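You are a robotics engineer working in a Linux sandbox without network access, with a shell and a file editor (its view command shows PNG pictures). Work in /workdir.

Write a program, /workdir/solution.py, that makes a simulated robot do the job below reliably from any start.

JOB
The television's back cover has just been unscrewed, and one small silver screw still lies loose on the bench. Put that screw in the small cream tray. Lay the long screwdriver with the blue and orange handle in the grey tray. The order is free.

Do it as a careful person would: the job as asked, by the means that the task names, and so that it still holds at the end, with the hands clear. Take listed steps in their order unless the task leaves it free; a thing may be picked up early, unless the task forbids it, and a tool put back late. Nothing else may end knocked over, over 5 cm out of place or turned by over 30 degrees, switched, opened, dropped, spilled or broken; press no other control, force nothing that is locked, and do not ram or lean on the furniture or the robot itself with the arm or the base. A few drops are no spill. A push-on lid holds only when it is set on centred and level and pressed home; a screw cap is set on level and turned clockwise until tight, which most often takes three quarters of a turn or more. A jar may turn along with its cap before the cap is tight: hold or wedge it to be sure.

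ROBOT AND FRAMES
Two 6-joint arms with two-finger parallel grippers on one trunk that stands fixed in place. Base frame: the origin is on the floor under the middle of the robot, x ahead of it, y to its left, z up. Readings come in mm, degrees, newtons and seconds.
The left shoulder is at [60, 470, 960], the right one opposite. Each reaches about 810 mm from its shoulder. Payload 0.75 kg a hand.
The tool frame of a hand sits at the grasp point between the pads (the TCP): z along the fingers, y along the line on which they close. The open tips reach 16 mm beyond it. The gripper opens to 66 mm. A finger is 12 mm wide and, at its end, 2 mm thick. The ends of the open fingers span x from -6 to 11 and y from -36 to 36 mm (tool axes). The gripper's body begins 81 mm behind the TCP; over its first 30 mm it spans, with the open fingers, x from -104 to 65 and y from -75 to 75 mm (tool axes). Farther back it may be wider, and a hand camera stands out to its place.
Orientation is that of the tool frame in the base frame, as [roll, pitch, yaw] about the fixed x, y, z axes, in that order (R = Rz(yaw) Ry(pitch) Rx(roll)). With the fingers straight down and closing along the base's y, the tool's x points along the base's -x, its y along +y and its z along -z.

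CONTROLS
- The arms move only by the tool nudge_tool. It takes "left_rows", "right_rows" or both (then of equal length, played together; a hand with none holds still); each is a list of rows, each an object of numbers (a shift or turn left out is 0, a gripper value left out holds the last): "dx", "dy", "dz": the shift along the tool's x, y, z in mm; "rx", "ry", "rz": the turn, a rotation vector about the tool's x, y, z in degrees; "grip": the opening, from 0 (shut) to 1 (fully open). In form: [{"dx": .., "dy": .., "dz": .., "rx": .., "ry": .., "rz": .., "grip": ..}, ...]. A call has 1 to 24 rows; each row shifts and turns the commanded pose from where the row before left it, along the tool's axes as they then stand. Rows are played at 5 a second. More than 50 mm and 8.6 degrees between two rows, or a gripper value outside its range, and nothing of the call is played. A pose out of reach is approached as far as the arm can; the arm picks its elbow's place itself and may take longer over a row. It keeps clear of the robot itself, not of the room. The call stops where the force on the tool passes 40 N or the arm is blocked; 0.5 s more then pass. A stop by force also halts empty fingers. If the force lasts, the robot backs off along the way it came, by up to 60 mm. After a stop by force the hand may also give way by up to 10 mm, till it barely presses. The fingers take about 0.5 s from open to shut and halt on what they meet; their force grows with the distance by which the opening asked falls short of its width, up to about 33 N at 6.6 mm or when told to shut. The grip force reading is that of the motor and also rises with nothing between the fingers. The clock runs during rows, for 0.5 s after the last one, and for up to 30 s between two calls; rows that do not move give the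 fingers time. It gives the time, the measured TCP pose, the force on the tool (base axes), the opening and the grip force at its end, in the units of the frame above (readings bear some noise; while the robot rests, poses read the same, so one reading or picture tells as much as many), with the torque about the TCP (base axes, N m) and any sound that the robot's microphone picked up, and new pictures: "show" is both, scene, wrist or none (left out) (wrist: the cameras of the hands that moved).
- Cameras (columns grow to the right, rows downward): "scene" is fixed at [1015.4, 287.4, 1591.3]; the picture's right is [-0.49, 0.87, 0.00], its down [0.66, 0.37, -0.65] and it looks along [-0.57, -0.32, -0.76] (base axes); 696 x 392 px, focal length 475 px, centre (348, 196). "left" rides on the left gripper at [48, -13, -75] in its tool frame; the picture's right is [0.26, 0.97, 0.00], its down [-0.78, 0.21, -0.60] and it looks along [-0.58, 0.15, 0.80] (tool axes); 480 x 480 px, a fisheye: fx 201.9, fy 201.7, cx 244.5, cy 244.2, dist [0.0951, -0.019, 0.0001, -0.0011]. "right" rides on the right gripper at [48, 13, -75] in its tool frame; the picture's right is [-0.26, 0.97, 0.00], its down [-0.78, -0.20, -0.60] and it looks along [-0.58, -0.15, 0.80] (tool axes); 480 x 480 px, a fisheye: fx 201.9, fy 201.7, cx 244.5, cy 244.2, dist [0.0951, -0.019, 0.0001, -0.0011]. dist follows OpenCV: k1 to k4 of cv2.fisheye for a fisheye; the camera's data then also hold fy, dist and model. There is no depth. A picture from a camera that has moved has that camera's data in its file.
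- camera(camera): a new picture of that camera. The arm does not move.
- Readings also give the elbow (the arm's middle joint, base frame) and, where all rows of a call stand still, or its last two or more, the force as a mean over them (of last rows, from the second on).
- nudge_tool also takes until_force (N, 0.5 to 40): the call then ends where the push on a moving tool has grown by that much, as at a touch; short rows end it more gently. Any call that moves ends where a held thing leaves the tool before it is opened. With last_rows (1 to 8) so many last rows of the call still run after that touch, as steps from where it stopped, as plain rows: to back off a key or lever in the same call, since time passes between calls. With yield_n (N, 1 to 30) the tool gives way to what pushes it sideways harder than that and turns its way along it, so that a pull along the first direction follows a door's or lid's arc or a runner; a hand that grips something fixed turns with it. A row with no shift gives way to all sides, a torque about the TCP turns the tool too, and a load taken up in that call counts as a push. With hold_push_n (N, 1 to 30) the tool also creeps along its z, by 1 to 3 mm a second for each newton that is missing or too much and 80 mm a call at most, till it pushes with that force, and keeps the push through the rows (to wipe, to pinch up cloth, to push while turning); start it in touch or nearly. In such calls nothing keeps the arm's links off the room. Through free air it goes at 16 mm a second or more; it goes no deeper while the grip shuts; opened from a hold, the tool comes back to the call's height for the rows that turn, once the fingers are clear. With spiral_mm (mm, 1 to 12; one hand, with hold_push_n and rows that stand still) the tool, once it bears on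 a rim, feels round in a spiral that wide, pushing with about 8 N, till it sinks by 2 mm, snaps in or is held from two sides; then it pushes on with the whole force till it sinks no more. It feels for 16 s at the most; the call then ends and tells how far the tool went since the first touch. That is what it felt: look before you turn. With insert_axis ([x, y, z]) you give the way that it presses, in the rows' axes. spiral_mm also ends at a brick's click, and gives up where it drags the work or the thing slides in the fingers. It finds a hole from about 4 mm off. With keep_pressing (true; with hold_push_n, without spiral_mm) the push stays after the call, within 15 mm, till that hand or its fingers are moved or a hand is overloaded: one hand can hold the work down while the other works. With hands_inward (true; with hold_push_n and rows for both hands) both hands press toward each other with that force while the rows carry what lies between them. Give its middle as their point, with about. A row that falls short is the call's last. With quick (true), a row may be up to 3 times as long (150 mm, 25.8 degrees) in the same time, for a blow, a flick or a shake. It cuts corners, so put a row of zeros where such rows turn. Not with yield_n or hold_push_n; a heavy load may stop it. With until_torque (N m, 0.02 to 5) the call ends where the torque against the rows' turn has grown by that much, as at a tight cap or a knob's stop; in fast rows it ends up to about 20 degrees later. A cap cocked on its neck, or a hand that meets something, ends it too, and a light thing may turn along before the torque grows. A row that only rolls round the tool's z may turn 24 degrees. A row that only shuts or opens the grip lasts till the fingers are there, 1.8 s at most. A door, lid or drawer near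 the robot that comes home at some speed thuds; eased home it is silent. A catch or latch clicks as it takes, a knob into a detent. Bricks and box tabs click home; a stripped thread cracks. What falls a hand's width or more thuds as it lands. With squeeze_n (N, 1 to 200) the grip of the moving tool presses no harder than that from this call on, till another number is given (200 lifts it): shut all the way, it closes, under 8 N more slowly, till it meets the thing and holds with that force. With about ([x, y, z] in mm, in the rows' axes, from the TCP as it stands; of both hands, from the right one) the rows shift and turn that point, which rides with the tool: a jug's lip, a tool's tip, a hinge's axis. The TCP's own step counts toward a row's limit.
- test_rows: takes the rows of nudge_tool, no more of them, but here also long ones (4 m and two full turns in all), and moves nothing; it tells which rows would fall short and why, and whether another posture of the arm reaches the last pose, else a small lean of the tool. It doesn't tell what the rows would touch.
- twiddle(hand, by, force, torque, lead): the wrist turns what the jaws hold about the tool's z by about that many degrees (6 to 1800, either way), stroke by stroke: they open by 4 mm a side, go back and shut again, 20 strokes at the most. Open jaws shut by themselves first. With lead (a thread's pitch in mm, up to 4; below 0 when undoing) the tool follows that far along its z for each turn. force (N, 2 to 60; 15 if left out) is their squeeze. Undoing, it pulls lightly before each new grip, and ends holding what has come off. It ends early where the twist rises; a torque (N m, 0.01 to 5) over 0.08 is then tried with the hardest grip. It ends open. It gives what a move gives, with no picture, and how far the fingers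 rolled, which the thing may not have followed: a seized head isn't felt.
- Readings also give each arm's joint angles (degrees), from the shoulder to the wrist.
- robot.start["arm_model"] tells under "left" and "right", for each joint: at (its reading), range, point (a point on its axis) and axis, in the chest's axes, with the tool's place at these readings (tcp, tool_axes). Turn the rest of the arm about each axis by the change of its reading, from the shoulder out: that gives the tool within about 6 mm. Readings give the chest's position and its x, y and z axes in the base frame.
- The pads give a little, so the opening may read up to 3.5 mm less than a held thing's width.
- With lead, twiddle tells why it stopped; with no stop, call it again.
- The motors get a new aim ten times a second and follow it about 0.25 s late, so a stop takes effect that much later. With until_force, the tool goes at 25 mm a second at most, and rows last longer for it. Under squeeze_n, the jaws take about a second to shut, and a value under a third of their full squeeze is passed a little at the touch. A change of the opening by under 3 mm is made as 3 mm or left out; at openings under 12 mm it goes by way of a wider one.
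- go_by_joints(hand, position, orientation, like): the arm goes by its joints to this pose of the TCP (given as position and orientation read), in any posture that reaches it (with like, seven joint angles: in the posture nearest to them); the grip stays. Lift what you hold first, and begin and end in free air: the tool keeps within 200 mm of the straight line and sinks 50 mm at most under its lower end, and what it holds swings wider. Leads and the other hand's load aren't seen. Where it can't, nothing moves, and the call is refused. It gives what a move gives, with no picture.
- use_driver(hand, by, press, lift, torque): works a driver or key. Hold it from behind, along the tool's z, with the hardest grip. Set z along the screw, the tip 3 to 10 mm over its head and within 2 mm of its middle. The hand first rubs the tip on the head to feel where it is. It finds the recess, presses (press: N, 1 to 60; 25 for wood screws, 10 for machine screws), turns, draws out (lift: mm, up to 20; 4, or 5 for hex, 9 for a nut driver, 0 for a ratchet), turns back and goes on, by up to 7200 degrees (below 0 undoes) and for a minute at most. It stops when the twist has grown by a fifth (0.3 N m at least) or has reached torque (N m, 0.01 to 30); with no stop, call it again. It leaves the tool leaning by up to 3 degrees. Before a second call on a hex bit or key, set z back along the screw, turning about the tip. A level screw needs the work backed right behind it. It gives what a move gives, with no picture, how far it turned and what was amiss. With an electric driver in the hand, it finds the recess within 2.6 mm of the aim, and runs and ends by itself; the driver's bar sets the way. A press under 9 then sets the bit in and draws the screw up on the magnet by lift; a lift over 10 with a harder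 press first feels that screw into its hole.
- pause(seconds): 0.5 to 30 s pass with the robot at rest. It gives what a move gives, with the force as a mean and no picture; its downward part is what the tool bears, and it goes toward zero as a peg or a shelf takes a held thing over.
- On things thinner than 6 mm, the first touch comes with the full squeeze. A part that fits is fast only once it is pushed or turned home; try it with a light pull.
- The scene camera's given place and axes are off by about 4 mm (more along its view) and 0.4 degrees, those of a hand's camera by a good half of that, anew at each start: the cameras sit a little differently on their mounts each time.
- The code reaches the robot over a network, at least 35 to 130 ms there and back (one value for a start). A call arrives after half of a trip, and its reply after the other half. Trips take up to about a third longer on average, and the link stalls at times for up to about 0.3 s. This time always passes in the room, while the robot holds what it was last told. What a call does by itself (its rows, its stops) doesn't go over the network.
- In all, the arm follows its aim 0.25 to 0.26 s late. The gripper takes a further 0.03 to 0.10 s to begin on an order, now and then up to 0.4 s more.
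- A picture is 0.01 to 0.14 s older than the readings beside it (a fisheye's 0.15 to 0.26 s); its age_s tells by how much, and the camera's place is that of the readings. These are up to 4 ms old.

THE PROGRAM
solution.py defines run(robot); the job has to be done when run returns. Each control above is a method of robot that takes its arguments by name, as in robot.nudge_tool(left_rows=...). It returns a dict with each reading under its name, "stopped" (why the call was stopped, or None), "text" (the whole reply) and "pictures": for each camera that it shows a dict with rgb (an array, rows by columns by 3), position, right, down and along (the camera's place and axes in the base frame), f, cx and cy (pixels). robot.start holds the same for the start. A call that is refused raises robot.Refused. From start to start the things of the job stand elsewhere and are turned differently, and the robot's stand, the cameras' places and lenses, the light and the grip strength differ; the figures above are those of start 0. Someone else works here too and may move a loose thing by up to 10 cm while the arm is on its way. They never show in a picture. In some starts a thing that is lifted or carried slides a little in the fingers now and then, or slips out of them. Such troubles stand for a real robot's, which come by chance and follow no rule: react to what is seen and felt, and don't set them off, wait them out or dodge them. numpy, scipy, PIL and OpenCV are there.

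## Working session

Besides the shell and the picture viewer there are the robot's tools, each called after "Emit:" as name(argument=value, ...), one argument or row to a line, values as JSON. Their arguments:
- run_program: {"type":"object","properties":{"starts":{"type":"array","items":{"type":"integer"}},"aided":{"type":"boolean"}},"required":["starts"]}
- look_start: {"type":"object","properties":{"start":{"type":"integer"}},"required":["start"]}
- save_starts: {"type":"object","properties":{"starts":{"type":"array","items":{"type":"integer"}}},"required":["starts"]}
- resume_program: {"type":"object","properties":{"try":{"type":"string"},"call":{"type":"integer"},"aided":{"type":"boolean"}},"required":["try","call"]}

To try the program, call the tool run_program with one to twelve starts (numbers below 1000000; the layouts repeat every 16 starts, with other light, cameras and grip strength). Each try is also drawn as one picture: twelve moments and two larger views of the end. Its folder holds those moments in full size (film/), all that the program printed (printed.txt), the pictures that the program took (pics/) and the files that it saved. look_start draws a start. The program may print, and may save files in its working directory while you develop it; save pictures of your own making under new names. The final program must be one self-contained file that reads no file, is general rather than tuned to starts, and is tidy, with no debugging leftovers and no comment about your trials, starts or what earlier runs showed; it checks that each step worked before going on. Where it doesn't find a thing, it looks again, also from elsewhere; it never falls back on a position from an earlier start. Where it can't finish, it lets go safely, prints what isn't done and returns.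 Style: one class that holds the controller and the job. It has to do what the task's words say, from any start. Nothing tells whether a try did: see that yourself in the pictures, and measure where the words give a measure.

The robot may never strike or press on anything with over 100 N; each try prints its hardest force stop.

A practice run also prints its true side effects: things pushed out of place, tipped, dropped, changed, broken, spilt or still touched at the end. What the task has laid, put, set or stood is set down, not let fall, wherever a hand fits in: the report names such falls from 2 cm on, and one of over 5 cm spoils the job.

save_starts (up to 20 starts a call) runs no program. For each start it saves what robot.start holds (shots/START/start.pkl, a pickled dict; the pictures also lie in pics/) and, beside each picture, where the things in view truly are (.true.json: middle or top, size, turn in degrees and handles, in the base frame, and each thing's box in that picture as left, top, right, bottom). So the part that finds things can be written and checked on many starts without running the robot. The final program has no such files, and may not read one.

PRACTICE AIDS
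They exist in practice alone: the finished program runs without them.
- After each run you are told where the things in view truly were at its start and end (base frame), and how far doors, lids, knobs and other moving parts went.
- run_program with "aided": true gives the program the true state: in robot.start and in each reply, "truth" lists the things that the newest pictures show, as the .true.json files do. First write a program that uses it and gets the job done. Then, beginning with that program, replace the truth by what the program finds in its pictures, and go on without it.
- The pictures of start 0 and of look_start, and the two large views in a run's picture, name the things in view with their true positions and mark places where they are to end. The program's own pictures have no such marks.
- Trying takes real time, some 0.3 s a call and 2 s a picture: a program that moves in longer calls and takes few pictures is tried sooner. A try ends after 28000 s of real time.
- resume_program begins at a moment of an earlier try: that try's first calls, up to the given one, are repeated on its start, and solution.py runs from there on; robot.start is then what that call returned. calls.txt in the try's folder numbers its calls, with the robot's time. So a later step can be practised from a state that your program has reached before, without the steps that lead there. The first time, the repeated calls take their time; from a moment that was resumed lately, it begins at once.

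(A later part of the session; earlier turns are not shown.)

View /workdir/pics/sc0.png

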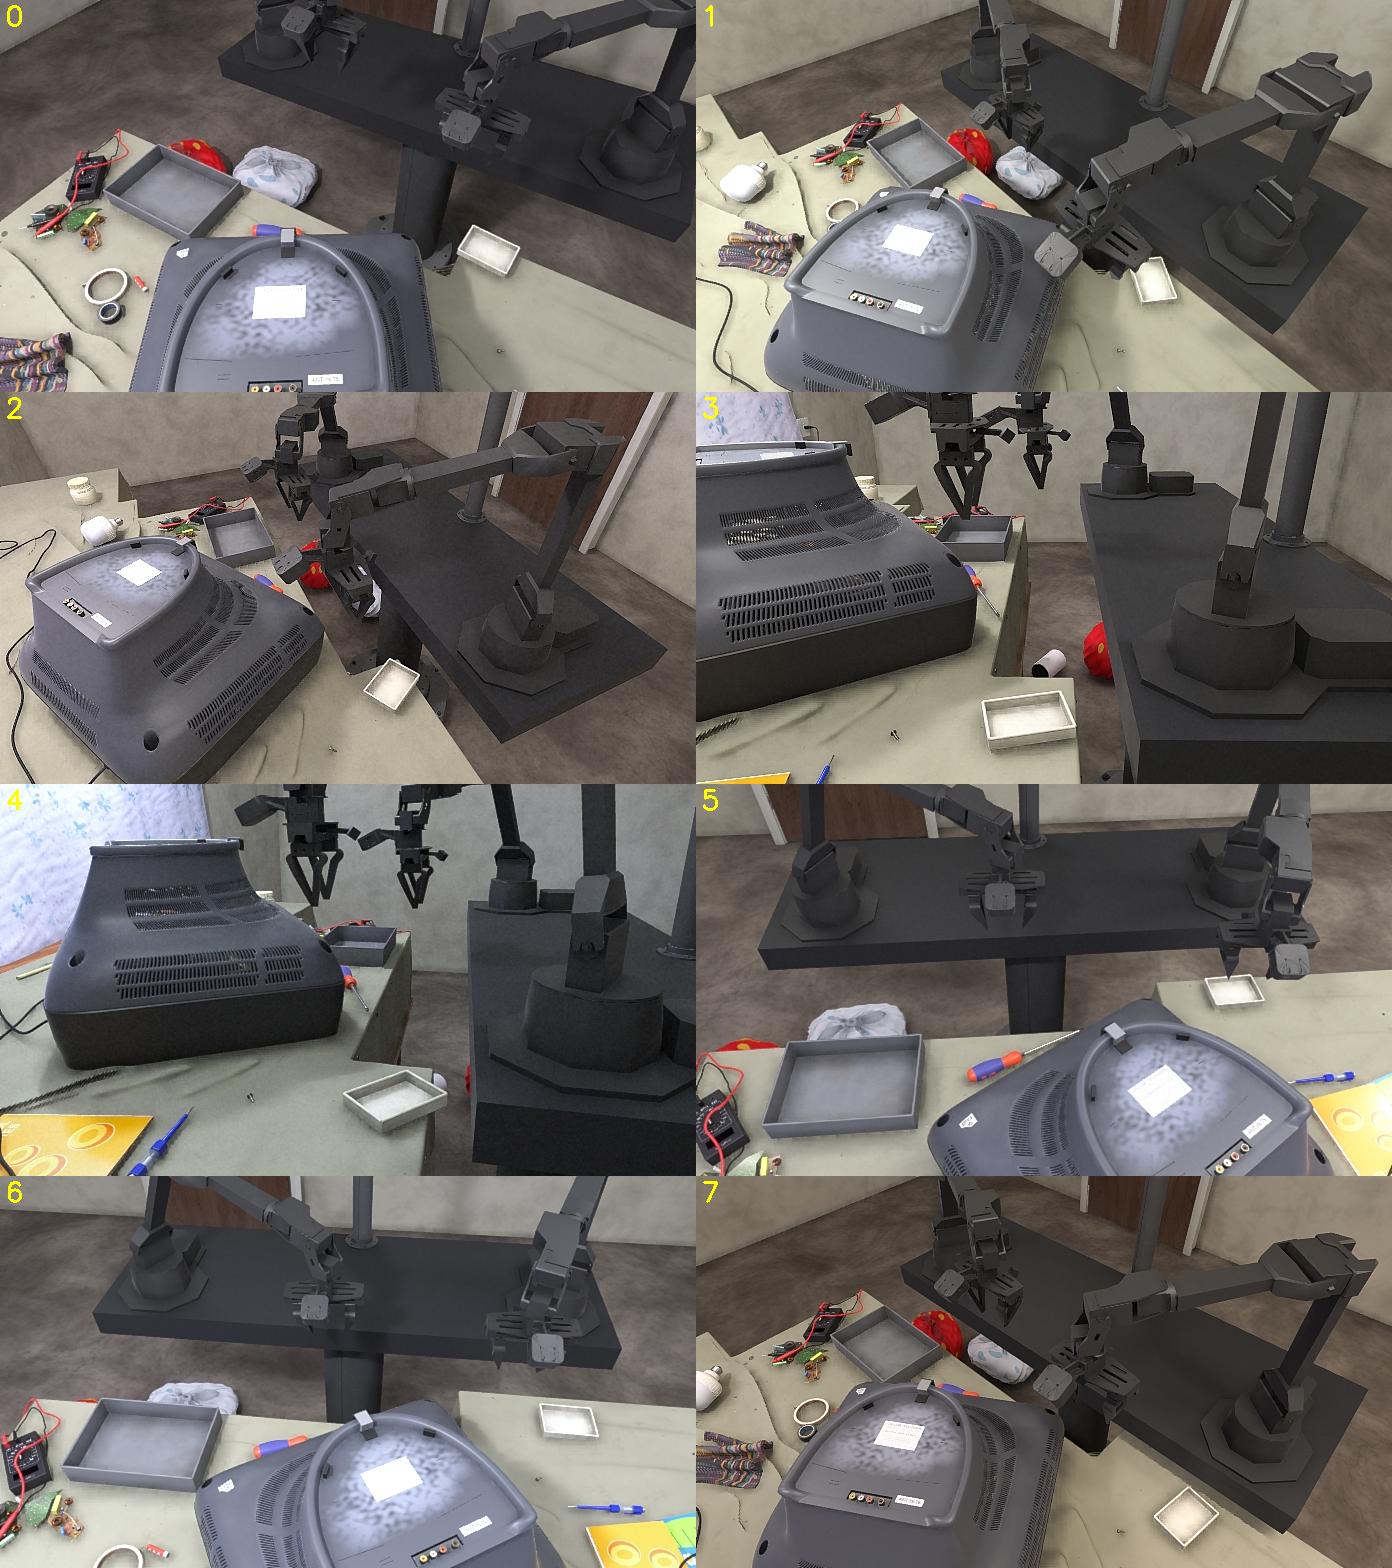

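View /workdir/pics/sc1.png

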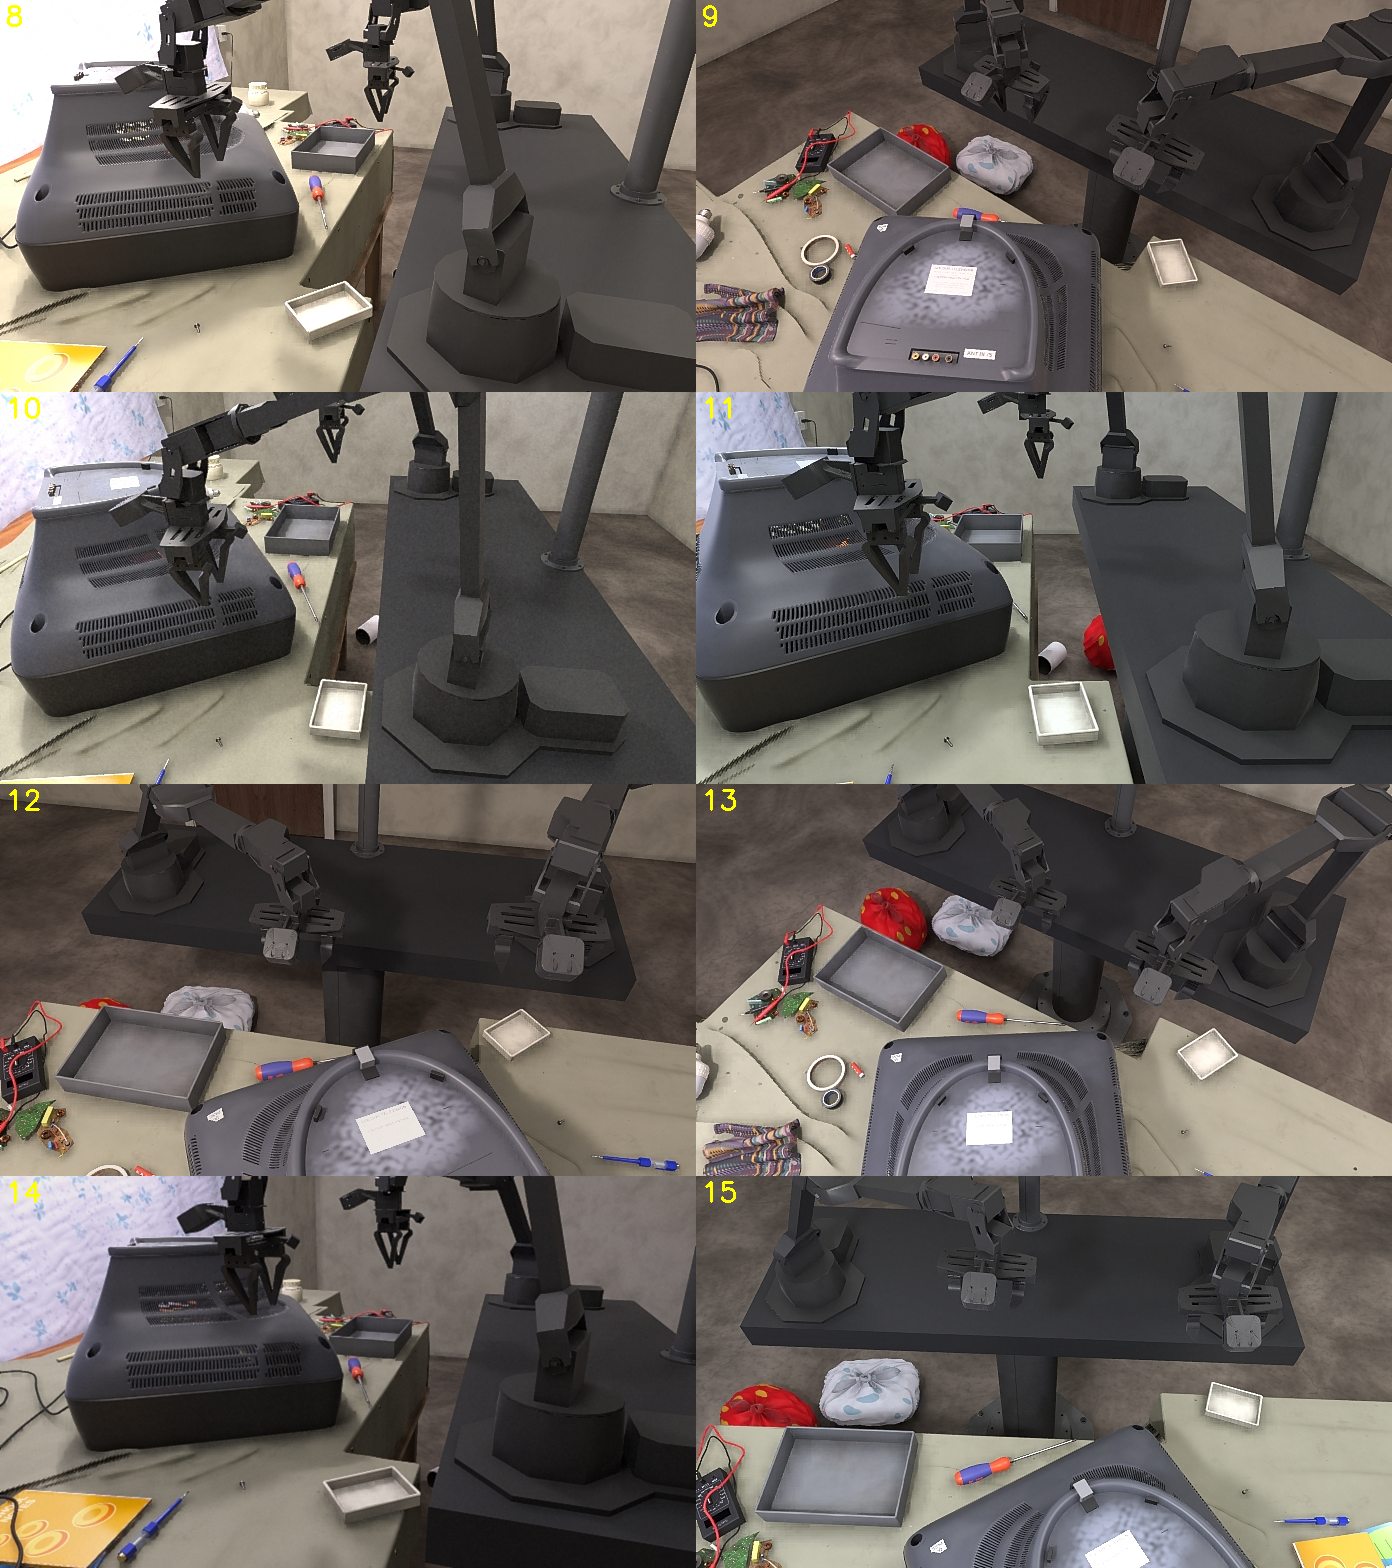

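```bash
cd /workdir; python3 -c "
import json,pickle
for s in range(16):
    d=pickle.load(open(f'shots/{s}/start.pkl','rb')); P=d['pictures']
    print('---',s,d['left_position'],d['right_position'],d['chest position'],d['chest axes'][0], P['scene']['position'], P['scene']['f'], P['left']['f'],P['left']['cx'])
    seen={}
    for c in ['scene','left','right']:
        for t in json.load(open(f'shots/{s}/pics/000_{c}.true.json'))['things']:
            k=(t['name'],'top' in t)
            t.pop('box',None)
            seen.setdefault(k,[t,[]])[1].append(c[0])
    for k,v in sorted(seen.items()): print('  ',list(v[0].values()),''.join(v[1]))
"

```

```text
--- 0 [376.5, 182.5, 1002.7] [319.1, -152.1, 1051.8] [0.2, 0.2, 959.9] [1.0, -0.0002, 0.0] [1015.4  287.4 1591.3] 475.1 201.9 244.5
   ['cross-head screwdriver', [512.0, -89.0, 733.0], [261.0, 29.0, 29.0], 114.0, 1, [715.0, 750.0]] slr
   ['scrap tray', [570.0, -430.0, 722.0], [250.0, 170.0], -90.0] slr
   ['screw tray', [355.0, 268.0, 729.0], [110.0, 80.0, 18.0], 85.0, 0, [720.0, 738.0]] slr
   ['screw tray', [355.0, 268.0, 722.0], [100.0, 70.0], 85.0] slr
   ['television back cover', [791.0, 53.0, 933.0], [486.0, 460.0, 225.0], -59.0, 0, [820.0, 1045.0]] slr
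--- 1 [439.3, 333.2, 1008.8] [282.3, -65.5, 923.3] [-0.1, -0.1, 960.0] [1.0, -0.0002, 0.0] [ 743.2  541.2 1550.8] 398.1 201.9 244.5
   ['blue mains tester', [465.0, 524.0, 727.0], [142.0, 16.0, 15.0], -87.0, 41, [716.0, 738.0]] slr
   ['cover screw', [407.0, 413.0, 723.0], [8.0, 8.0, 17.0], -129.0, 80, [716.0, 730.0]] slr
   ['cross-head screwdriver', [362.0, -39.0, 733.0], [261.0, 29.0, 29.0], 114.0, 1, [715.0, 750.0]] slr
   ['scrap tray', [420.0, -380.0, 745.0], [260.0, 180.0, 50.0], -90.0, 0, [720.0, 770.0]] slr
   ['scrap tray', [420.0, -380.0, 722.0], [250.0, 170.0], -90.0] slr
   ['screw tray', [230.0, 354.0, 729.0], [110.0, 80.0, 18.0], 55.0, 0, [720.0, 738.0]] slr
   ['screw tray', [230.0, 354.0, 722.0], [100.0, 70.0], 55.0] slr
   ['television back cover', [641.0, 103.0, 933.0], [486.0, 460.0, 225.0], -59.0, 0, [820.0, 1045.0]] slr
   ['tube television', [641.0, 103.0, 878.0], [486.0, 460.0, 316.0], -59.0, 0, [720.0, 1036.0]] slr
   ['yellow notebook', [589.0, 567.0, 725.0], [145.0, 190.0, 4.0], -80.0, 2, [720.0, 731.0]] slr
   ['yellow notebook cover', [589.0, 568.0, 728.0], [[600.0, 503.0, 726.0]], 'turns', [-0.98, -0.17, 0.01], [577.0, 638.0, 731.0], -0.0, [0.0, 180.0]] slr
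--- 2 [371.6, 343.8, 980.5] [352.2, -31.3, 978.5] [-0.0, -0.2, 960.1] [1.0, -0.0002, 0.0] [ 576.7  801.9 1449.7] 382.8 201.9 244.5
   ['blue mains tester', [515.0, 574.0, 727.0], [142.0, 16.0, 15.0], -87.0, 41, [716.0, 738.0]] slr
   ['cover screw', [457.0, 463.0, 723.0], [8.0, 8.0, 17.0], -129.0, 80, [716.0, 730.0]] slr
   ['cross-head screwdriver', [412.0, 11.0, 733.0], [261.0, 29.0, 29.0], 114.0, 1, [715.0, 750.0]] slr
   ['scrap tray', [470.0, -330.0, 745.0], [260.0, 180.0, 50.0], -90.0, 0, [720.0, 770.0]] slr
   ['scrap tray', [470.0, -330.0, 722.0], [250.0, 170.0], -90.0] slr
   ['screw tray', [281.0, 382.0, 729.0], [110.0, 80.0, 18.0], 30.0, 0, [720.0, 738.0]] slr
   ['screw tray', [281.0, 382.0, 722.0], [100.0, 70.0], 30.0] slr
   ['television back cover', [691.0, 153.0, 933.0], [486.0, 460.0, 225.0], -59.0, 0, [820.0, 1045.0]] slr
   ['tube television', [691.0, 153.0, 878.0], [486.0, 460.0, 316.0], -59.0, 0, [720.0, 1036.0]] slr
--- 3 [370.7, 329.6, 993.2] [286.9, -38.8, 955.9] [0.1, 0.0, 959.9] [1.0, 0.0, 0.0] [ 257.1  986.9 1143.2] 505.4 201.9 244.5
   ['blue mains tester', [515.0, 574.0, 727.0], [142.0, 16.0, 15.0], -87.0, 41, [716.0, 738.0]] slr
   ['cover screw', [457.0, 463.0, 723.0], [8.0, 8.0, 17.0], -129.0, 80, [716.0, 730.0]] slr
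   ['cross-head screwdriver', [412.0, 11.0, 733.0], [261.0, 29.0, 29.0], 114.0, 1, [715.0, 750.0]] slr
   ['scrap tray', [470.0, -330.0, 745.0], [260.0, 180.0, 50.0], -90.0, 0, [720.0, 770.0]] slr
   ['screw tray', [291.0, 434.0, 729.0], [110.0, 80.0, 18.0], 14.0, 0, [720.0, 738.0]] slr
   ['screw tray', [291.0, 434.0, 722.0], [100.0, 70.0], 14.0] slr
   ['television back cover', [691.0, 153.0, 933.0], [486.0, 460.0, 225.0], -59.0, 0, [820.0, 1045.0]] slr
   ['tube television', [691.0, 153.0, 878.0], [486.0, 460.0, 316.0], -59.0, 0, [720.0, 1036.0]] slr
--- 4 [407.3, 291.5, 974.2] [289.4, -6.6, 922.7] [-0.0, -0.1, 960.1] [1.0, -0.0002, 0.0] [ 202.5 1018.9 1077.3] 509.6 201.9 244.5
   ['blue mains tester', [515.0, 574.0, 727.0], [142.0, 16.0, 15.0], -87.0, 41, [716.0, 738.0]] slr
   ['cover screw', [457.0, 463.0, 723.0], [8.0, 8.0, 17.0], -129.0, 80, [716.0, 730.0]] slr
   ['cross-head screwdriver', [412.0, 11.0, 733.0], [261.0, 29.0, 29.0], 114.0, 1, [715.0, 750.0]] slr
   ['scrap tray', [470.0, -330.0, 745.0], [260.0, 180.0, 50.0], -90.0, 0, [720.0, 770.0]] slr
   ['scrap tray', [470.0, -330.0, 722.0], [250.0, 170.0], -90.0] slr
   ['screw tray', [269.0, 436.0, 729.0], [110.0, 80.0, 18.0], -133.0, 0, [720.0, 738.0]] slr
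   ['screw tray', [269.0, 436.0, 722.0], [100.0, 70.0], -133.0] slr
   ['television back cover', [691.0, 153.0, 933.0], [486.0, 460.0, 225.0], -59.0, 0, [820.0, 1045.0]] slr
   ['tube television', [691.0, 153.0, 878.0], [486.0, 460.0, 316.0], -59.0, 0, [720.0, 1036.0]] slr
--- 5 [436.1, 343.7, 956.7] [279.0, -76.7, 963.6] [-0.1, -0.1, 960.0] [1.0, -0.0002, 0.0] [1041.4  -56.3 1607. ] 524.1 201.9 244.5
   ['blue mains tester', [515.0, 524.0, 727.0], [142.0, 16.0, 15.0], -87.0, 41, [716.0, 738.0]] slr
   ['blue notebook', [606.0, 685.0, 722.0], [145.0, 190.0, 4.0], -72.0, 0, [720.0, 724.0]] slr
   ['blue notebook cover', [606.0, 686.0, 725.0], [[626.0, 624.0, 725.0]], 'turns', [-0.95, -0.31, 0.0], [584.0, 754.0, 725.0], -0.0, [0.0, 180.0]] slr
   ['cover screw', [457.0, 413.0, 723.0], [8.0, 8.0, 17.0], -129.0, 80, [716.0, 730.0]] slr
   ['cross-head screwdriver', [412.0, -39.0, 733.0], [261.0, 29.0, 29.0], 114.0, 1, [715.0, 750.0]] slr
   ['scrap tray', [470.0, -380.0, 745.0], [260.0, 180.0, 50.0], -90.0, 0, [720.0, 770.0]] slr
   ['scrap tray', [470.0, -380.0, 722.0], [250.0, 170.0], -90.0] slr
   ['screw tray', [279.0, 428.0, 729.0], [110.0, 80.0, 18.0], 92.0, 0, [720.0, 738.0]] slr
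   ['screw tray', [279.0, 428.0, 722.0], [100.0, 70.0], 92.0] slr
   ['television back cover', [691.0, 103.0, 933.0], [486.0, 460.0, 225.0], -59.0, 0, [820.0, 1045.0]] slr
   ['tube television', [691.0, 103.0, 878.0], [486.0, 460.0, 316.0], -59.0, 0, [720.0, 1036.0]] slr
   ['yellow notebook', [639.0, 567.0, 725.0], [145.0, 190.0, 4.0], -80.0, 2, [720.0, 731.0]] slr
   ['yellow notebook cover', [639.0, 568.0, 728.0], [[650.0, 503.0, 726.0]], 'turns', [-0.98, -0.17, 0.01], [627.0, 638.0, 731.0], -0.0, [0.0, 180.0]] slr
--- 6 [378.8, 333.2, 951.6] [287.1, -36.2, 922.5] [-0.1, 0.0, 960.1] [1.0, -0.0002, 0.0] [1082.9  100.7 1603.8] 529.9 201.9 244.5
   ['blue mains tester', [515.0, 524.0, 727.0], [142.0, 16.0, 15.0], -87.0, 41, [716.0, 738.0]] slr
   ['cross-head screwdriver', [412.0, -39.0, 733.0], [261.0, 29.0, 29.0], 114.0, 1, [715.0, 750.0]] slr
   ['scrap tray', [470.0, -380.0, 745.0], [260.0, 180.0, 50.0], -90.0, 0, [720.0, 770.0]] slr
   ['scrap tray', [470.0, -380.0, 722.0], [250.0, 170.0], -90.0] slr
   ['screw tray', [308.0, 492.0, 729.0], [110.0, 80.0, 18.0], -91.0, 0, [720.0, 738.0]] slr
   ['screw tray', [308.0, 492.0, 722.0], [100.0, 70.0], -91.0] slr
   ['television back cover', [691.0, 103.0, 933.0], [486.0, 460.0, 225.0], -59.0, 0, [820.0, 1045.0]] slr
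   ['tube television', [691.0, 103.0, 878.0], [486.0, 460.0, 316.0], -59.0, 0, [720.0, 1036.0]] slr
   ['yellow notebook', [639.0, 567.0, 725.0], [145.0, 190.0, 4.0], -80.0, 2, [720.0, 731.0]] slr
   ['yellow notebook cover', [639.0, 568.0, 728.0], [[650.0, 503.0, 726.0]], 'turns', [-0.98, -0.17, 0.01], [627.0, 638.0, 731.0], -0.0, [0.0, 180.0]] slr
--- 7 [337.2, 247.4, 1018.1] [284.6, -54.6, 1017.7] [0.1, -0.2, 960.0] [1.0, -0.0002, 0.0] [ 745.9  517.5 1613.1] 454.0 201.9 244.5
   ['blue mains tester', [415.0, 474.0, 727.0], [142.0, 16.0, 15.0], -87.0, 41, [716.0, 738.0]] slr
   ['cover screw', [357.0, 363.0, 723.0], [8.0, 8.0, 17.0], -129.0, 80, [716.0, 730.0]] slr
   ['cross-head screwdriver', [312.0, -89.0, 733.0], [261.0, 29.0, 29.0], 114.0, 1, [715.0, 750.0]] slr
   ['scrap tray', [370.0, -430.0, 722.0], [250.0, 170.0], -90.0] slr
   ['screw tray', [245.0, 444.0, 729.0], [110.0, 80.0, 18.0], 171.0, 0, [720.0, 738.0]] slr
   ['screw tray', [245.0, 444.0, 722.0], [100.0, 70.0], 171.0] slr
   ['television back cover', [591.0, 53.0, 933.0], [486.0, 460.0, 225.0], -59.0, 0, [820.0, 1045.0]] slr
   ['tube television', [591.0, 53.0, 878.0], [486.0, 460.0, 316.0], -59.0, 0, [720.0, 1036.0]] slr
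   ['yellow notebook', [539.0, 517.0, 725.0], [145.0, 190.0, 4.0], -80.0, 2, [720.0, 731.0]] slr
   ['yellow notebook cover', [539.0, 518.0, 728.0], [[550.0, 453.0, 726.0]], 'turns', [-0.98, -0.17, 0.01], [527.0, 588.0, 731.0], -0.0, [0.0, 180.0]] slr
--- 8 [476.7, 306.9, 946.9] [283.1, -60.5, 948.0] [0.0, 0.2, 960.0] [1.0, -0.0002, 0.0] [ 100.7  902.9 1190.6] 480.1 201.9 244.5
   ['blue mains tester', [515.0, 524.0, 727.0], [142.0, 16.0, 15.0], -87.0, 41, [716.0, 738.0]] slr
   ['cover screw', [457.0, 413.0, 723.0], [8.0, 8.0, 17.0], -129.0, 80, [716.0, 730.0]] slr
   ['cross-head screwdriver', [412.0, -39.0, 733.0], [261.0, 29.0, 29.0], 114.0, 1, [715.0, 750.0]] slr
   ['scrap tray', [470.0, -380.0, 745.0], [260.0, 180.0, 50.0], -90.0, 0, [720.0, 770.0]] slr
   ['screw tray', [282.0, 328.0, 729.0], [110.0, 80.0, 18.0], 46.0, 0, [720.0, 738.0]] slr
   ['screw tray', [282.0, 328.0, 722.0], [100.0, 70.0], 46.0] slr
   ['television back cover', [691.0, 103.0, 933.0], [486.0, 460.0, 225.0], -59.0, 0, [820.0, 1045.0]] slr
   ['tube television', [691.0, 103.0, 878.0], [486.0, 460.0, 316.0], -59.0, 0, [720.0, 1036.0]] slr
   ['yellow notebook', [639.0, 567.0, 725.0], [145.0, 190.0, 4.0], -80.0, 2, [720.0, 731.0]] slr
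   ['yellow notebook cover', [639.0, 568.0, 728.0], [[650.0, 503.0, 726.0]], 'turns', [-0.98, -0.17, 0.01], [627.0, 638.0, 731.0], -0.0, [0.0, 180.0]] slr
--- 9 [367.1, 200.5, 1029.5] [341.4, -95.0, 1017.9] [-0.1, -0.2, 959.9] [1.0, -0.0002, 0.0] [ 866.7  353.  1597. ] 442.6 201.9 244.5
   ['cover screw', [457.0, 363.0, 723.0], [8.0, 8.0, 17.0], -129.0, 80, [716.0, 730.0]] slr
   ['cross-head screwdriver', [412.0, -89.0, 733.0], [261.0, 29.0, 29.0], 114.0, 1, [715.0, 750.0]] slr
   ['scrap tray', [470.0, -430.0, 722.0], [250.0, 170.0], -90.0] slr
   ['screw tray', [280.0, 285.0, 729.0], [110.0, 80.0, 18.0], 44.0, 0, [720.0, 738.0]] slr
   ['screw tray', [280.0, 285.0, 722.0], [100.0, 70.0], 44.0] slr
   ['television back cover', [691.0, 53.0, 933.0], [486.0, 460.0, 225.0], -59.0, 0, [820.0, 1045.0]] slr
   ['tube television', [691.0, 53.0, 878.0], [486.0, 460.0, 316.0], -59.0, 0, [720.0, 1036.0]] slr
--- 10 [427.5, 364.5, 944.8] [289.8, -16.0, 1052.6] [0.1, 0.0, 960.0] [1.0, -0.0002, 0.0] [ 163.5  933.7 1281.3] 460.1 201.9 244.5
   ['blue mains tester', [465.0, 574.0, 727.0], [142.0, 16.0, 15.0], -87.0, 41, [716.0, 738.0]] slr
   ['cover screw', [407.0, 463.0, 723.0], [8.0, 8.0, 17.0], -129.0, 80, [716.0, 730.0]] slr
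   ['cross-head screwdriver', [362.0, 11.0, 733.0], [261.0, 29.0, 29.0], 114.0, 1, [715.0, 750.0]] slr
   ['scrap tray', [420.0, -330.0, 722.0], [250.0, 170.0], -90.0] slr
   ['screw tray', [232.0, 376.0, 729.0], [110.0, 80.0, 18.0], -92.0, 0, [720.0, 738.0]] slr
   ['screw tray', [232.0, 376.0, 722.0], [100.0, 70.0], -92.0] slr
   ['television back cover', [641.0, 153.0, 933.0], [486.0, 460.0, 225.0], -59.0, 0, [820.0, 1045.0]] slr
   ['tube television', [641.0, 153.0, 878.0], [486.0, 460.0, 316.0], -59.0, 0, [720.0, 1036.0]] slr
   ['yellow notebook', [589.0, 617.0, 725.0], [145.0, 190.0, 4.0], -80.0, 2, [720.0, 731.0]] slr
   ['yellow notebook cover', [589.0, 618.0, 728.0], [[600.0, 553.0, 726.0]], 'turns', [-0.98, -0.17, 0.01], [577.0, 688.0, 731.0], -0.0, [0.0, 180.0]] slr
--- 11 [452.0, 364.8, 944.8] [285.0, -50.8, 998.1] [-0.0, -0.1, 960.0] [1.0, 0.0, 0.0] [ 293.   920.3 1175.8] 494.1 201.9 244.5
   ['blue mains tester', [465.0, 524.0, 727.0], [142.0, 16.0, 15.0], -87.0, 41, [716.0, 738.0]] slr
   ['blue notebook', [556.0, 685.0, 722.0], [145.0, 190.0, 4.0], -72.0, 0, [720.0, 724.0]] slr
   ['blue notebook cover', [556.0, 686.0, 725.0], [[576.0, 624.0, 725.0]], 'turns', [-0.95, -0.31, 0.0], [534.0, 754.0, 725.0], -0.0, [0.0, 180.0]] slr
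   ['cover screw', [407.0, 413.0, 723.0], [8.0, 8.0, 17.0], -129.0, 80, [716.0, 730.0]] slr
   ['cross-head screwdriver', [362.0, -39.0, 733.0], [261.0, 29.0, 29.0], 114.0, 1, [715.0, 750.0]] slr
   ['pink kitchen timer', [712.0, 645.0, 743.0], [78.0, 77.0, 45.0], -78.0, 0, [720.0, 765.0]] slr
   ['scrap tray', [420.0, -380.0, 745.0], [260.0, 180.0, 50.0], -90.0, 0, [720.0, 770.0]] slr
   ['screw tray', [257.0, 358.0, 729.0], [110.0, 80.0, 18.0], -83.0, 0, [720.0, 738.0]] slr
   ['screw tray', [257.0, 358.0, 722.0], [100.0, 70.0], -83.0] slr
   ['television back cover', [641.0, 103.0, 933.0], [486.0, 460.0, 225.0], -59.0, 0, [820.0, 1045.0]] slr
   ['tube television', [641.0, 103.0, 878.0], [486.0, 460.0, 316.0], -59.0, 0, [720.0, 1036.0]] slr
   ['yellow notebook', [589.0, 567.0, 725.0], [145.0, 190.0, 4.0], -80.0, 2, [720.0, 731.0]] slr
   ['yellow notebook cover', [589.0, 568.0, 728.0], [[600.0, 503.0, 726.0]], 'turns', [-0.98, -0.17, 0.01], [576.0, 638.0, 731.0], -0.0, [0.0, 180.0]] slr
--- 12 [423.6, 327.5, 1049.0] [352.9, -22.5, 955.5] [0.0, -0.1, 960.1] [1.0, -0.0002, 0.0] [1016.1  173.2 1580.3] 525.8 201.9 244.5
   ['blue mains tester', [515.0, 574.0, 727.0], [142.0, 16.0, 15.0], -87.0, 41, [716.0, 738.0]] slr
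   ['cover screw', [457.0, 463.0, 723.0], [8.0, 8.0, 17.0], -129.0, 80, [716.0, 730.0]] slr
   ['cross-head screwdriver', [412.0, 11.0, 733.0], [261.0, 29.0, 29.0], 114.0, 1, [715.0, 750.0]] slr
   ['scrap tray', [470.0, -330.0, 745.0], [260.0, 180.0, 50.0], -90.0, 0, [720.0, 770.0]] slr
   ['scrap tray', [470.0, -330.0, 722.0], [250.0, 170.0], -90.0] slr
   ['screw tray', [271.0, 388.0, 729.0], [110.0, 80.0, 18.0], 133.0, 0, [720.0, 738.0]] slr
   ['screw tray', [271.0, 388.0, 722.0], [100.0, 70.0], 133.0] slr
   ['television back cover', [691.0, 153.0, 933.0], [486.0, 460.0, 225.0], -59.0, 0, [820.0, 1045.0]] slr
   ['tube television', [691.0, 153.0, 878.0], [486.0, 460.0, 316.0], -59.0, 0, [720.0, 1036.0]] slr
--- 13 [330.3, 295.6, 998.4] [288.3, -19.4, 947.9] [-0.0, 0.0, 960.2] [1.0, -0.0002, 0.0] [ 805.7  320.6 1726.2] 466.4 201.9 244.5
   ['cross-head screwdriver', [412.0, 11.0, 733.0], [261.0, 29.0, 29.0], 114.0, 1, [715.0, 750.0]] slr
   ['scrap tray', [470.0, -330.0, 745.0], [260.0, 180.0, 50.0], -90.0, 0, [720.0, 770.0]] slr
   ['scrap tray', [470.0, -330.0, 722.0], [250.0, 170.0], -90.0] slr
   ['screw tray', [272.0, 445.0, 729.0], [110.0, 80.0, 18.0], -30.0, 0, [720.0, 738.0]] slr
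   ['screw tray', [272.0, 445.0, 722.0], [100.0, 70.0], -30.0] slr
   ['television back cover', [691.0, 153.0, 933.0], [486.0, 460.0, 225.0], -59.0, 0, [820.0, 1045.0]] slr
   ['tube television', [691.0, 153.0, 878.0], [486.0, 460.0, 316.0], -59.0, 0, [720.0, 1036.0]] slr
--- 14 [472.6, 345.9, 970.3] [352.8, -24.4, 996.8] [-0.1, 0.0, 960.0] [1.0, -0.0002, 0.0] [ 129.6 1001.8 1103.5] 493.3 201.9 244.5
   ['blue mains tester', [515.0, 574.0, 727.0], [142.0, 16.0, 15.0], -87.0, 41, [716.0, 738.0]] slr
   ['cover screw', [457.0, 463.0, 723.0], [8.0, 8.0, 17.0], -129.0, 80, [716.0, 730.0]] slr
   ['cross-head screwdriver', [412.0, 11.0, 733.0], [261.0, 29.0, 29.0], 114.0, 1, [715.0, 750.0]] slr
   ['scrap tray', [470.0, -330.0, 745.0], [260.0, 180.0, 50.0], -90.0, 0, [720.0, 770.0]] slr
   ['scrap tray', [470.0, -330.0, 722.0], [250.0, 170.0], -90.0] slr
   ['screw tray', [275.0, 437.0, 729.0], [110.0, 80.0, 18.0], 40.0, 0, [720.0, 738.0]] slr
   ['screw tray', [275.0, 437.0, 722.0], [100.0, 70.0], 40.0] slr
   ['television back cover', [691.0, 153.0, 933.0], [486.0, 460.0, 225.0], -59.0, 0, [820.0, 1045.0]] slr
   ['tube television', [691.0, 153.0, 878.0], [486.0, 460.0, 316.0], -59.0, 0, [720.0, 1036.0]] slr
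   ['yellow notebook', [639.0, 617.0, 725.0], [145.0, 190.0, 4.0], -80.0, 2, [720.0, 731.0]] slr
   ['yellow notebook cover', [639.0, 618.0, 728.0], [[650.0, 553.0, 726.0]], 'turns', [-0.98, -0.17, 0.01], [627.0, 688.0, 731.0], -0.0, [0.0, 180.0]] slr
--- 15 [315.8, 340.3, 1024.9] [287.6, -36.7, 1052.5] [-0.0, 0.1, 960.0] [1.0, 0.0, 0.0] [ 913.5   78.1 1718.4] 538.5 201.9 244.5
   ['blue mains tester', [515.0, 574.0, 727.0], [142.0, 16.0, 15.0], -87.0, 41, [716.0, 738.0]] slr
   ['cover screw', [457.0, 463.0, 723.0], [8.0, 8.0, 17.0], -129.0, 80, [716.0, 730.0]] slr
   ['cross-head screwdriver', [412.0, 11.0, 733.0], [261.0, 29.0, 29.0], 114.0, 1, [715.0, 750.0]] slr
   ['scrap tray', [470.0, -330.0, 722.0], [250.0, 170.0], -90.0] slr
   ['screw tray', [260.0, 469.0, 729.0], [110.0, 80.0, 18.0], -107.0, 0, [720.0, 738.0]] slr
   ['screw tray', [260.0, 469.0, 722.0], [100.0, 70.0], -107.0] slr
   ['television back cover', [691.0, 153.0, 933.0], [486.0, 460.0, 225.0], -59.0, 0, [820.0, 1045.0]] slr
```

```bash
mkdir -p /workdir/dev; cd /workdir; cat > dev/common.py <<'E'
import numpy as np, cv2, json, pickle
from scipy.spatial.transform import Rotation as Rot
def camR(p): return np.array([p['right'],p['down'],p['along']],float).T
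def project(p,X):
    X=np.atleast_2d(np.asarray(X,float)); q=(X-np.asarray(p['position']))@camR(p)
    if p.get('model')=='fisheye':
        r=np.hypot(q[:,0],q[:,1]); th=np.arctan2(r,q[:,2]); k=p['dist']
        td=th*(1+k[0]*th**2+k[1]*th**4+k[2]*th**6+k[3]*th**8)
        return np.c_[p['cx']+p['f']*td*q[:,0]/np.maximum(r,1e-9),p['cy']+p['fy']*td*q[:,1]/np.maximum(r,1e-9)]
    return np.c_[p['cx']+p['f']*q[:,0]/q[:,2],p['cy']+p['f']*q[:,1]/q[:,2]]
def rect(c,size,yaw,z,n=10):
    a=np.radians(yaw); u=np.array([np.cos(a),np.sin(a)]); v=np.array([-u[1],u[0]])
    C=[np.array(c[:2])+sx*size[0]/2*u+sy*size[1]/2*v for sx,sy in [(1,1),(-1,1),(-1,-1),(1,-1),(1,1)]]
    P=np.vstack([np.linspace(C[i],C[i+1],n) for i in range(4)])
    return np.c_[P,np.full(len(P),z)]
def truth(s):
    T={}
    for t in json.load(open(f'/workdir/shots/{s}/pics/000_scene.true.json'))['things']:
        T[t['name']+('_top' if 'top' in t else '')]=t
    return T
def start(s): return pickle.load(open(f'/workdir/shots/{s}/start.pkl','rb'))
def sheet(ims,cols,path):
    h=max(i.shape[0] for i in ims); w=max(i.shape[1] for i in ims)
    ims=[cv2.copyMakeBorder(i,0,h-i.shape[0],0,w-i.shape[1],cv2.BORDER_CONSTANT) for i in ims]
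    while len(ims)%cols: ims.append(np.zeros_like(ims[0]))
    cv2.imwrite(path,np.vstack([np.hstack(ims[i:i+cols]) for i in range(0,len(ims),cols)]))
E
cat > dev/t1.py <<'E'
from common import *
ims=[]
for s in [1,5,12]:
  d=start(s);T=truth(s)
  for c in ['left','right']:
    p=d['pictures'][c]; im=np.ascontiguousarray(p['rgb'][:,:,::-1])
    t=T['screw tray']; cv2.polylines(im,[project(p,rect(t['centre'],t['size'],t['yaw'],738)).astype(np.int32)],False,(0,255,0),1)
    t=T['scrap tray']; cv2.polylines(im,[project(p,rect(t['centre'],t['size'],t['yaw'],770)).astype(np.int32)],False,(0,255,0),1)
    t=T['cross-head screwdriver']; cv2.polylines(im,[project(p,rect(t['centre'],t['size'],t['yaw'],733)).astype(np.int32)],False,(0,255,0),1)
    q=project(p,T['cover screw']['centre'])[0].astype(int); cv2.circle(im,tuple(q),6,(0,255,0),1)
    ims.append(im)
sheet([ims[i] for i in [0,2,4,1,3,5]],3,'/workdir/pics/a.png')
E
cd dev; python3 t1.py
```

```text
(no output)
```

View /workdir/pics/a.png

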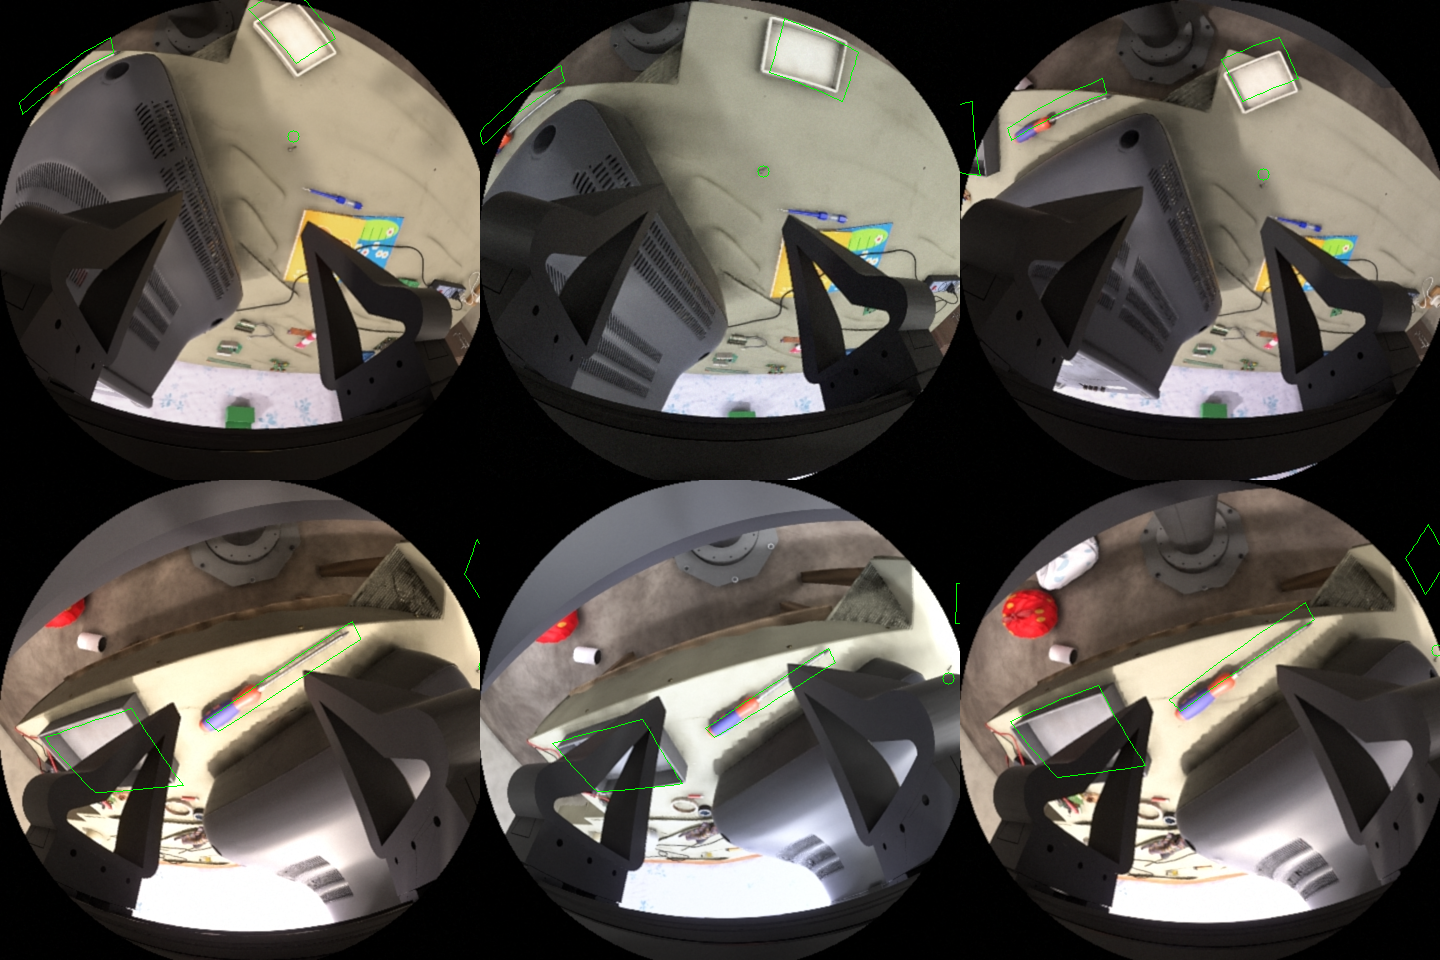

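```bash
cd /workdir; cat > dev/expbase.py <<'E'
import numpy as np, pickle
from scipy.spatial.transform import Rotation as Rot
DOWN=np.diag([-1.,1,-1])
def rz(a): return Rot.from_euler('z',a,degrees=True).as_matrix()
class X:
    def __init__(s,robot):
        s.r=robot; s.last=robot.start; s.log=[('start',robot.start)]
        s.cmd={h:s.pose(h) for h in ('left','right')}
        s.T={}
        for t in robot.start.get('truth',[]): s.T[t['name']+('_top' if 'top' in t else '')]=t
    def pose(s,h,r=None):
        r=r or s.last
        return np.array(r[h+'_position'],float),Rot.from_euler('xyz',r[h+'_orientation'],degrees=True).as_matrix()
    def rows(s,h,p,R,step=30,n=None):
        p0,R0=s.cmd[h]; rv=Rot.from_matrix(R0.T@R).as_rotvec(degrees=True)
        n=n or max(1,int(np.ceil(np.linalg.norm(p-p0)/step)),int(np.ceil(np.linalg.norm(rv)/8)))
        out=[]
        for i in range(n):
            Ri=R0@Rot.from_rotvec(rv*i/n,degrees=True).as_matrix(); d=Ri.T@(p-p0)/n
            out.append(dict(zip(['dx','dy','dz','rx','ry','rz'],map(float,[*d,*(rv/n)]))))
        return out
    def go(s,h,p=None,R=None,grip=None,step=30,still=1,tag='',n=None,**k):
        p=s.cmd[h][0] if p is None else np.array(p,float); R=s.cmd[h][1] if R is None else R
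        rows=s.rows(h,p,R,step,n)+[{'dx':0.} for _ in range(still)]
        if grip is not None: rows[0]['grip']=grip
        r=s.r.nudge_tool(**{h+'_rows':rows},**k); s.last=r; s.cmd[h]=(p,R); s.log.append((tag,r))
        q,Q=s.pose(h)
        print(tag,'t',r['t'],'cmd',p.round(1),'err',(q-p).round(1),'rot',Rot.from_matrix(Q@R.T).as_rotvec(degrees=True).round(1),'F',r[h+'_force'],'w',r[h+'_gripper_width'],r[h+'_gripper_force'],r['stopped'])
        return r
    def save(s): pickle.dump(s.log,open('log.pkl','wb'))
E
cat dev/expbase.py - > solution.py <<'E'
def run(robot):
    x=X(robot); c=np.array(x.T['cover screw']['centre'])
    print(robot.start['truth'])
    r=x.go('left',[c[0]-30,c[1],900],DOWN,show='wrist',tag='hi'); print(r['text']); print(r.keys())
    x.go('left',tag='same')
    x.go('left',[c[0]-30,c[1],830],show='wrist',tag='830')
    x.go('left',[c[0]+10,c[1],830],show='wrist',tag='830x')
    x.go('left',[c[0]+10,c[1]+40,830],show='wrist',tag='830y')
    x.go('left',[c[0],c[1],780],show='wrist',grip=0.4,tag='780')
    x.go('left',[c[0],c[1],780],show='wrist',grip=0.0,tag='780shut')
    x.go('left',[c[0],c[1],760],show='wrist',grip=0.3,tag='760')
    for z in range(756,724,-3):
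        r=x.go('left',[c[0],c[1],z],tag=f'z{z}',show='wrist' if z in(744,726) else 'none')
    x.go('left',[c[0],c[1],800],tag='up')
    for i in range(4): x.go('left',x.cmd['left'][0]+[2,0,0],tag='x+2')
    for i in range(4): x.go('left',x.cmd['left'][0]+[-2,0,0],tag='x-2')
    for i in range(4): x.go('left',x.cmd['left'][0]+[0,2,0],tag='y+2')
    for i in range(4): x.go('left',x.cmd['left'][0]+[0,-2,0],tag='y-2')
    c=np.array(x.T['cross-head screwdriver']['centre'])
    x.go('right',[c[0]-20,c[1]-70,920],DOWN,show='wrist',tag='r920')
    x.go('right',[c[0]-20,c[1]-70,850],rz(-66)@DOWN,show='wrist',tag='r850')
    x.go('right',[c[0]-20,c[1]-70,920],rz(-66)@DOWN,tag='r850')
    c=np.array(x.T['scrap tray_top']['top'])
    x.go('right',[c[0]-20,c[1],900],rz(-66)@DOWN,show='both',tag='rtray')
    x.save()
E
```

```text
(no output)
```

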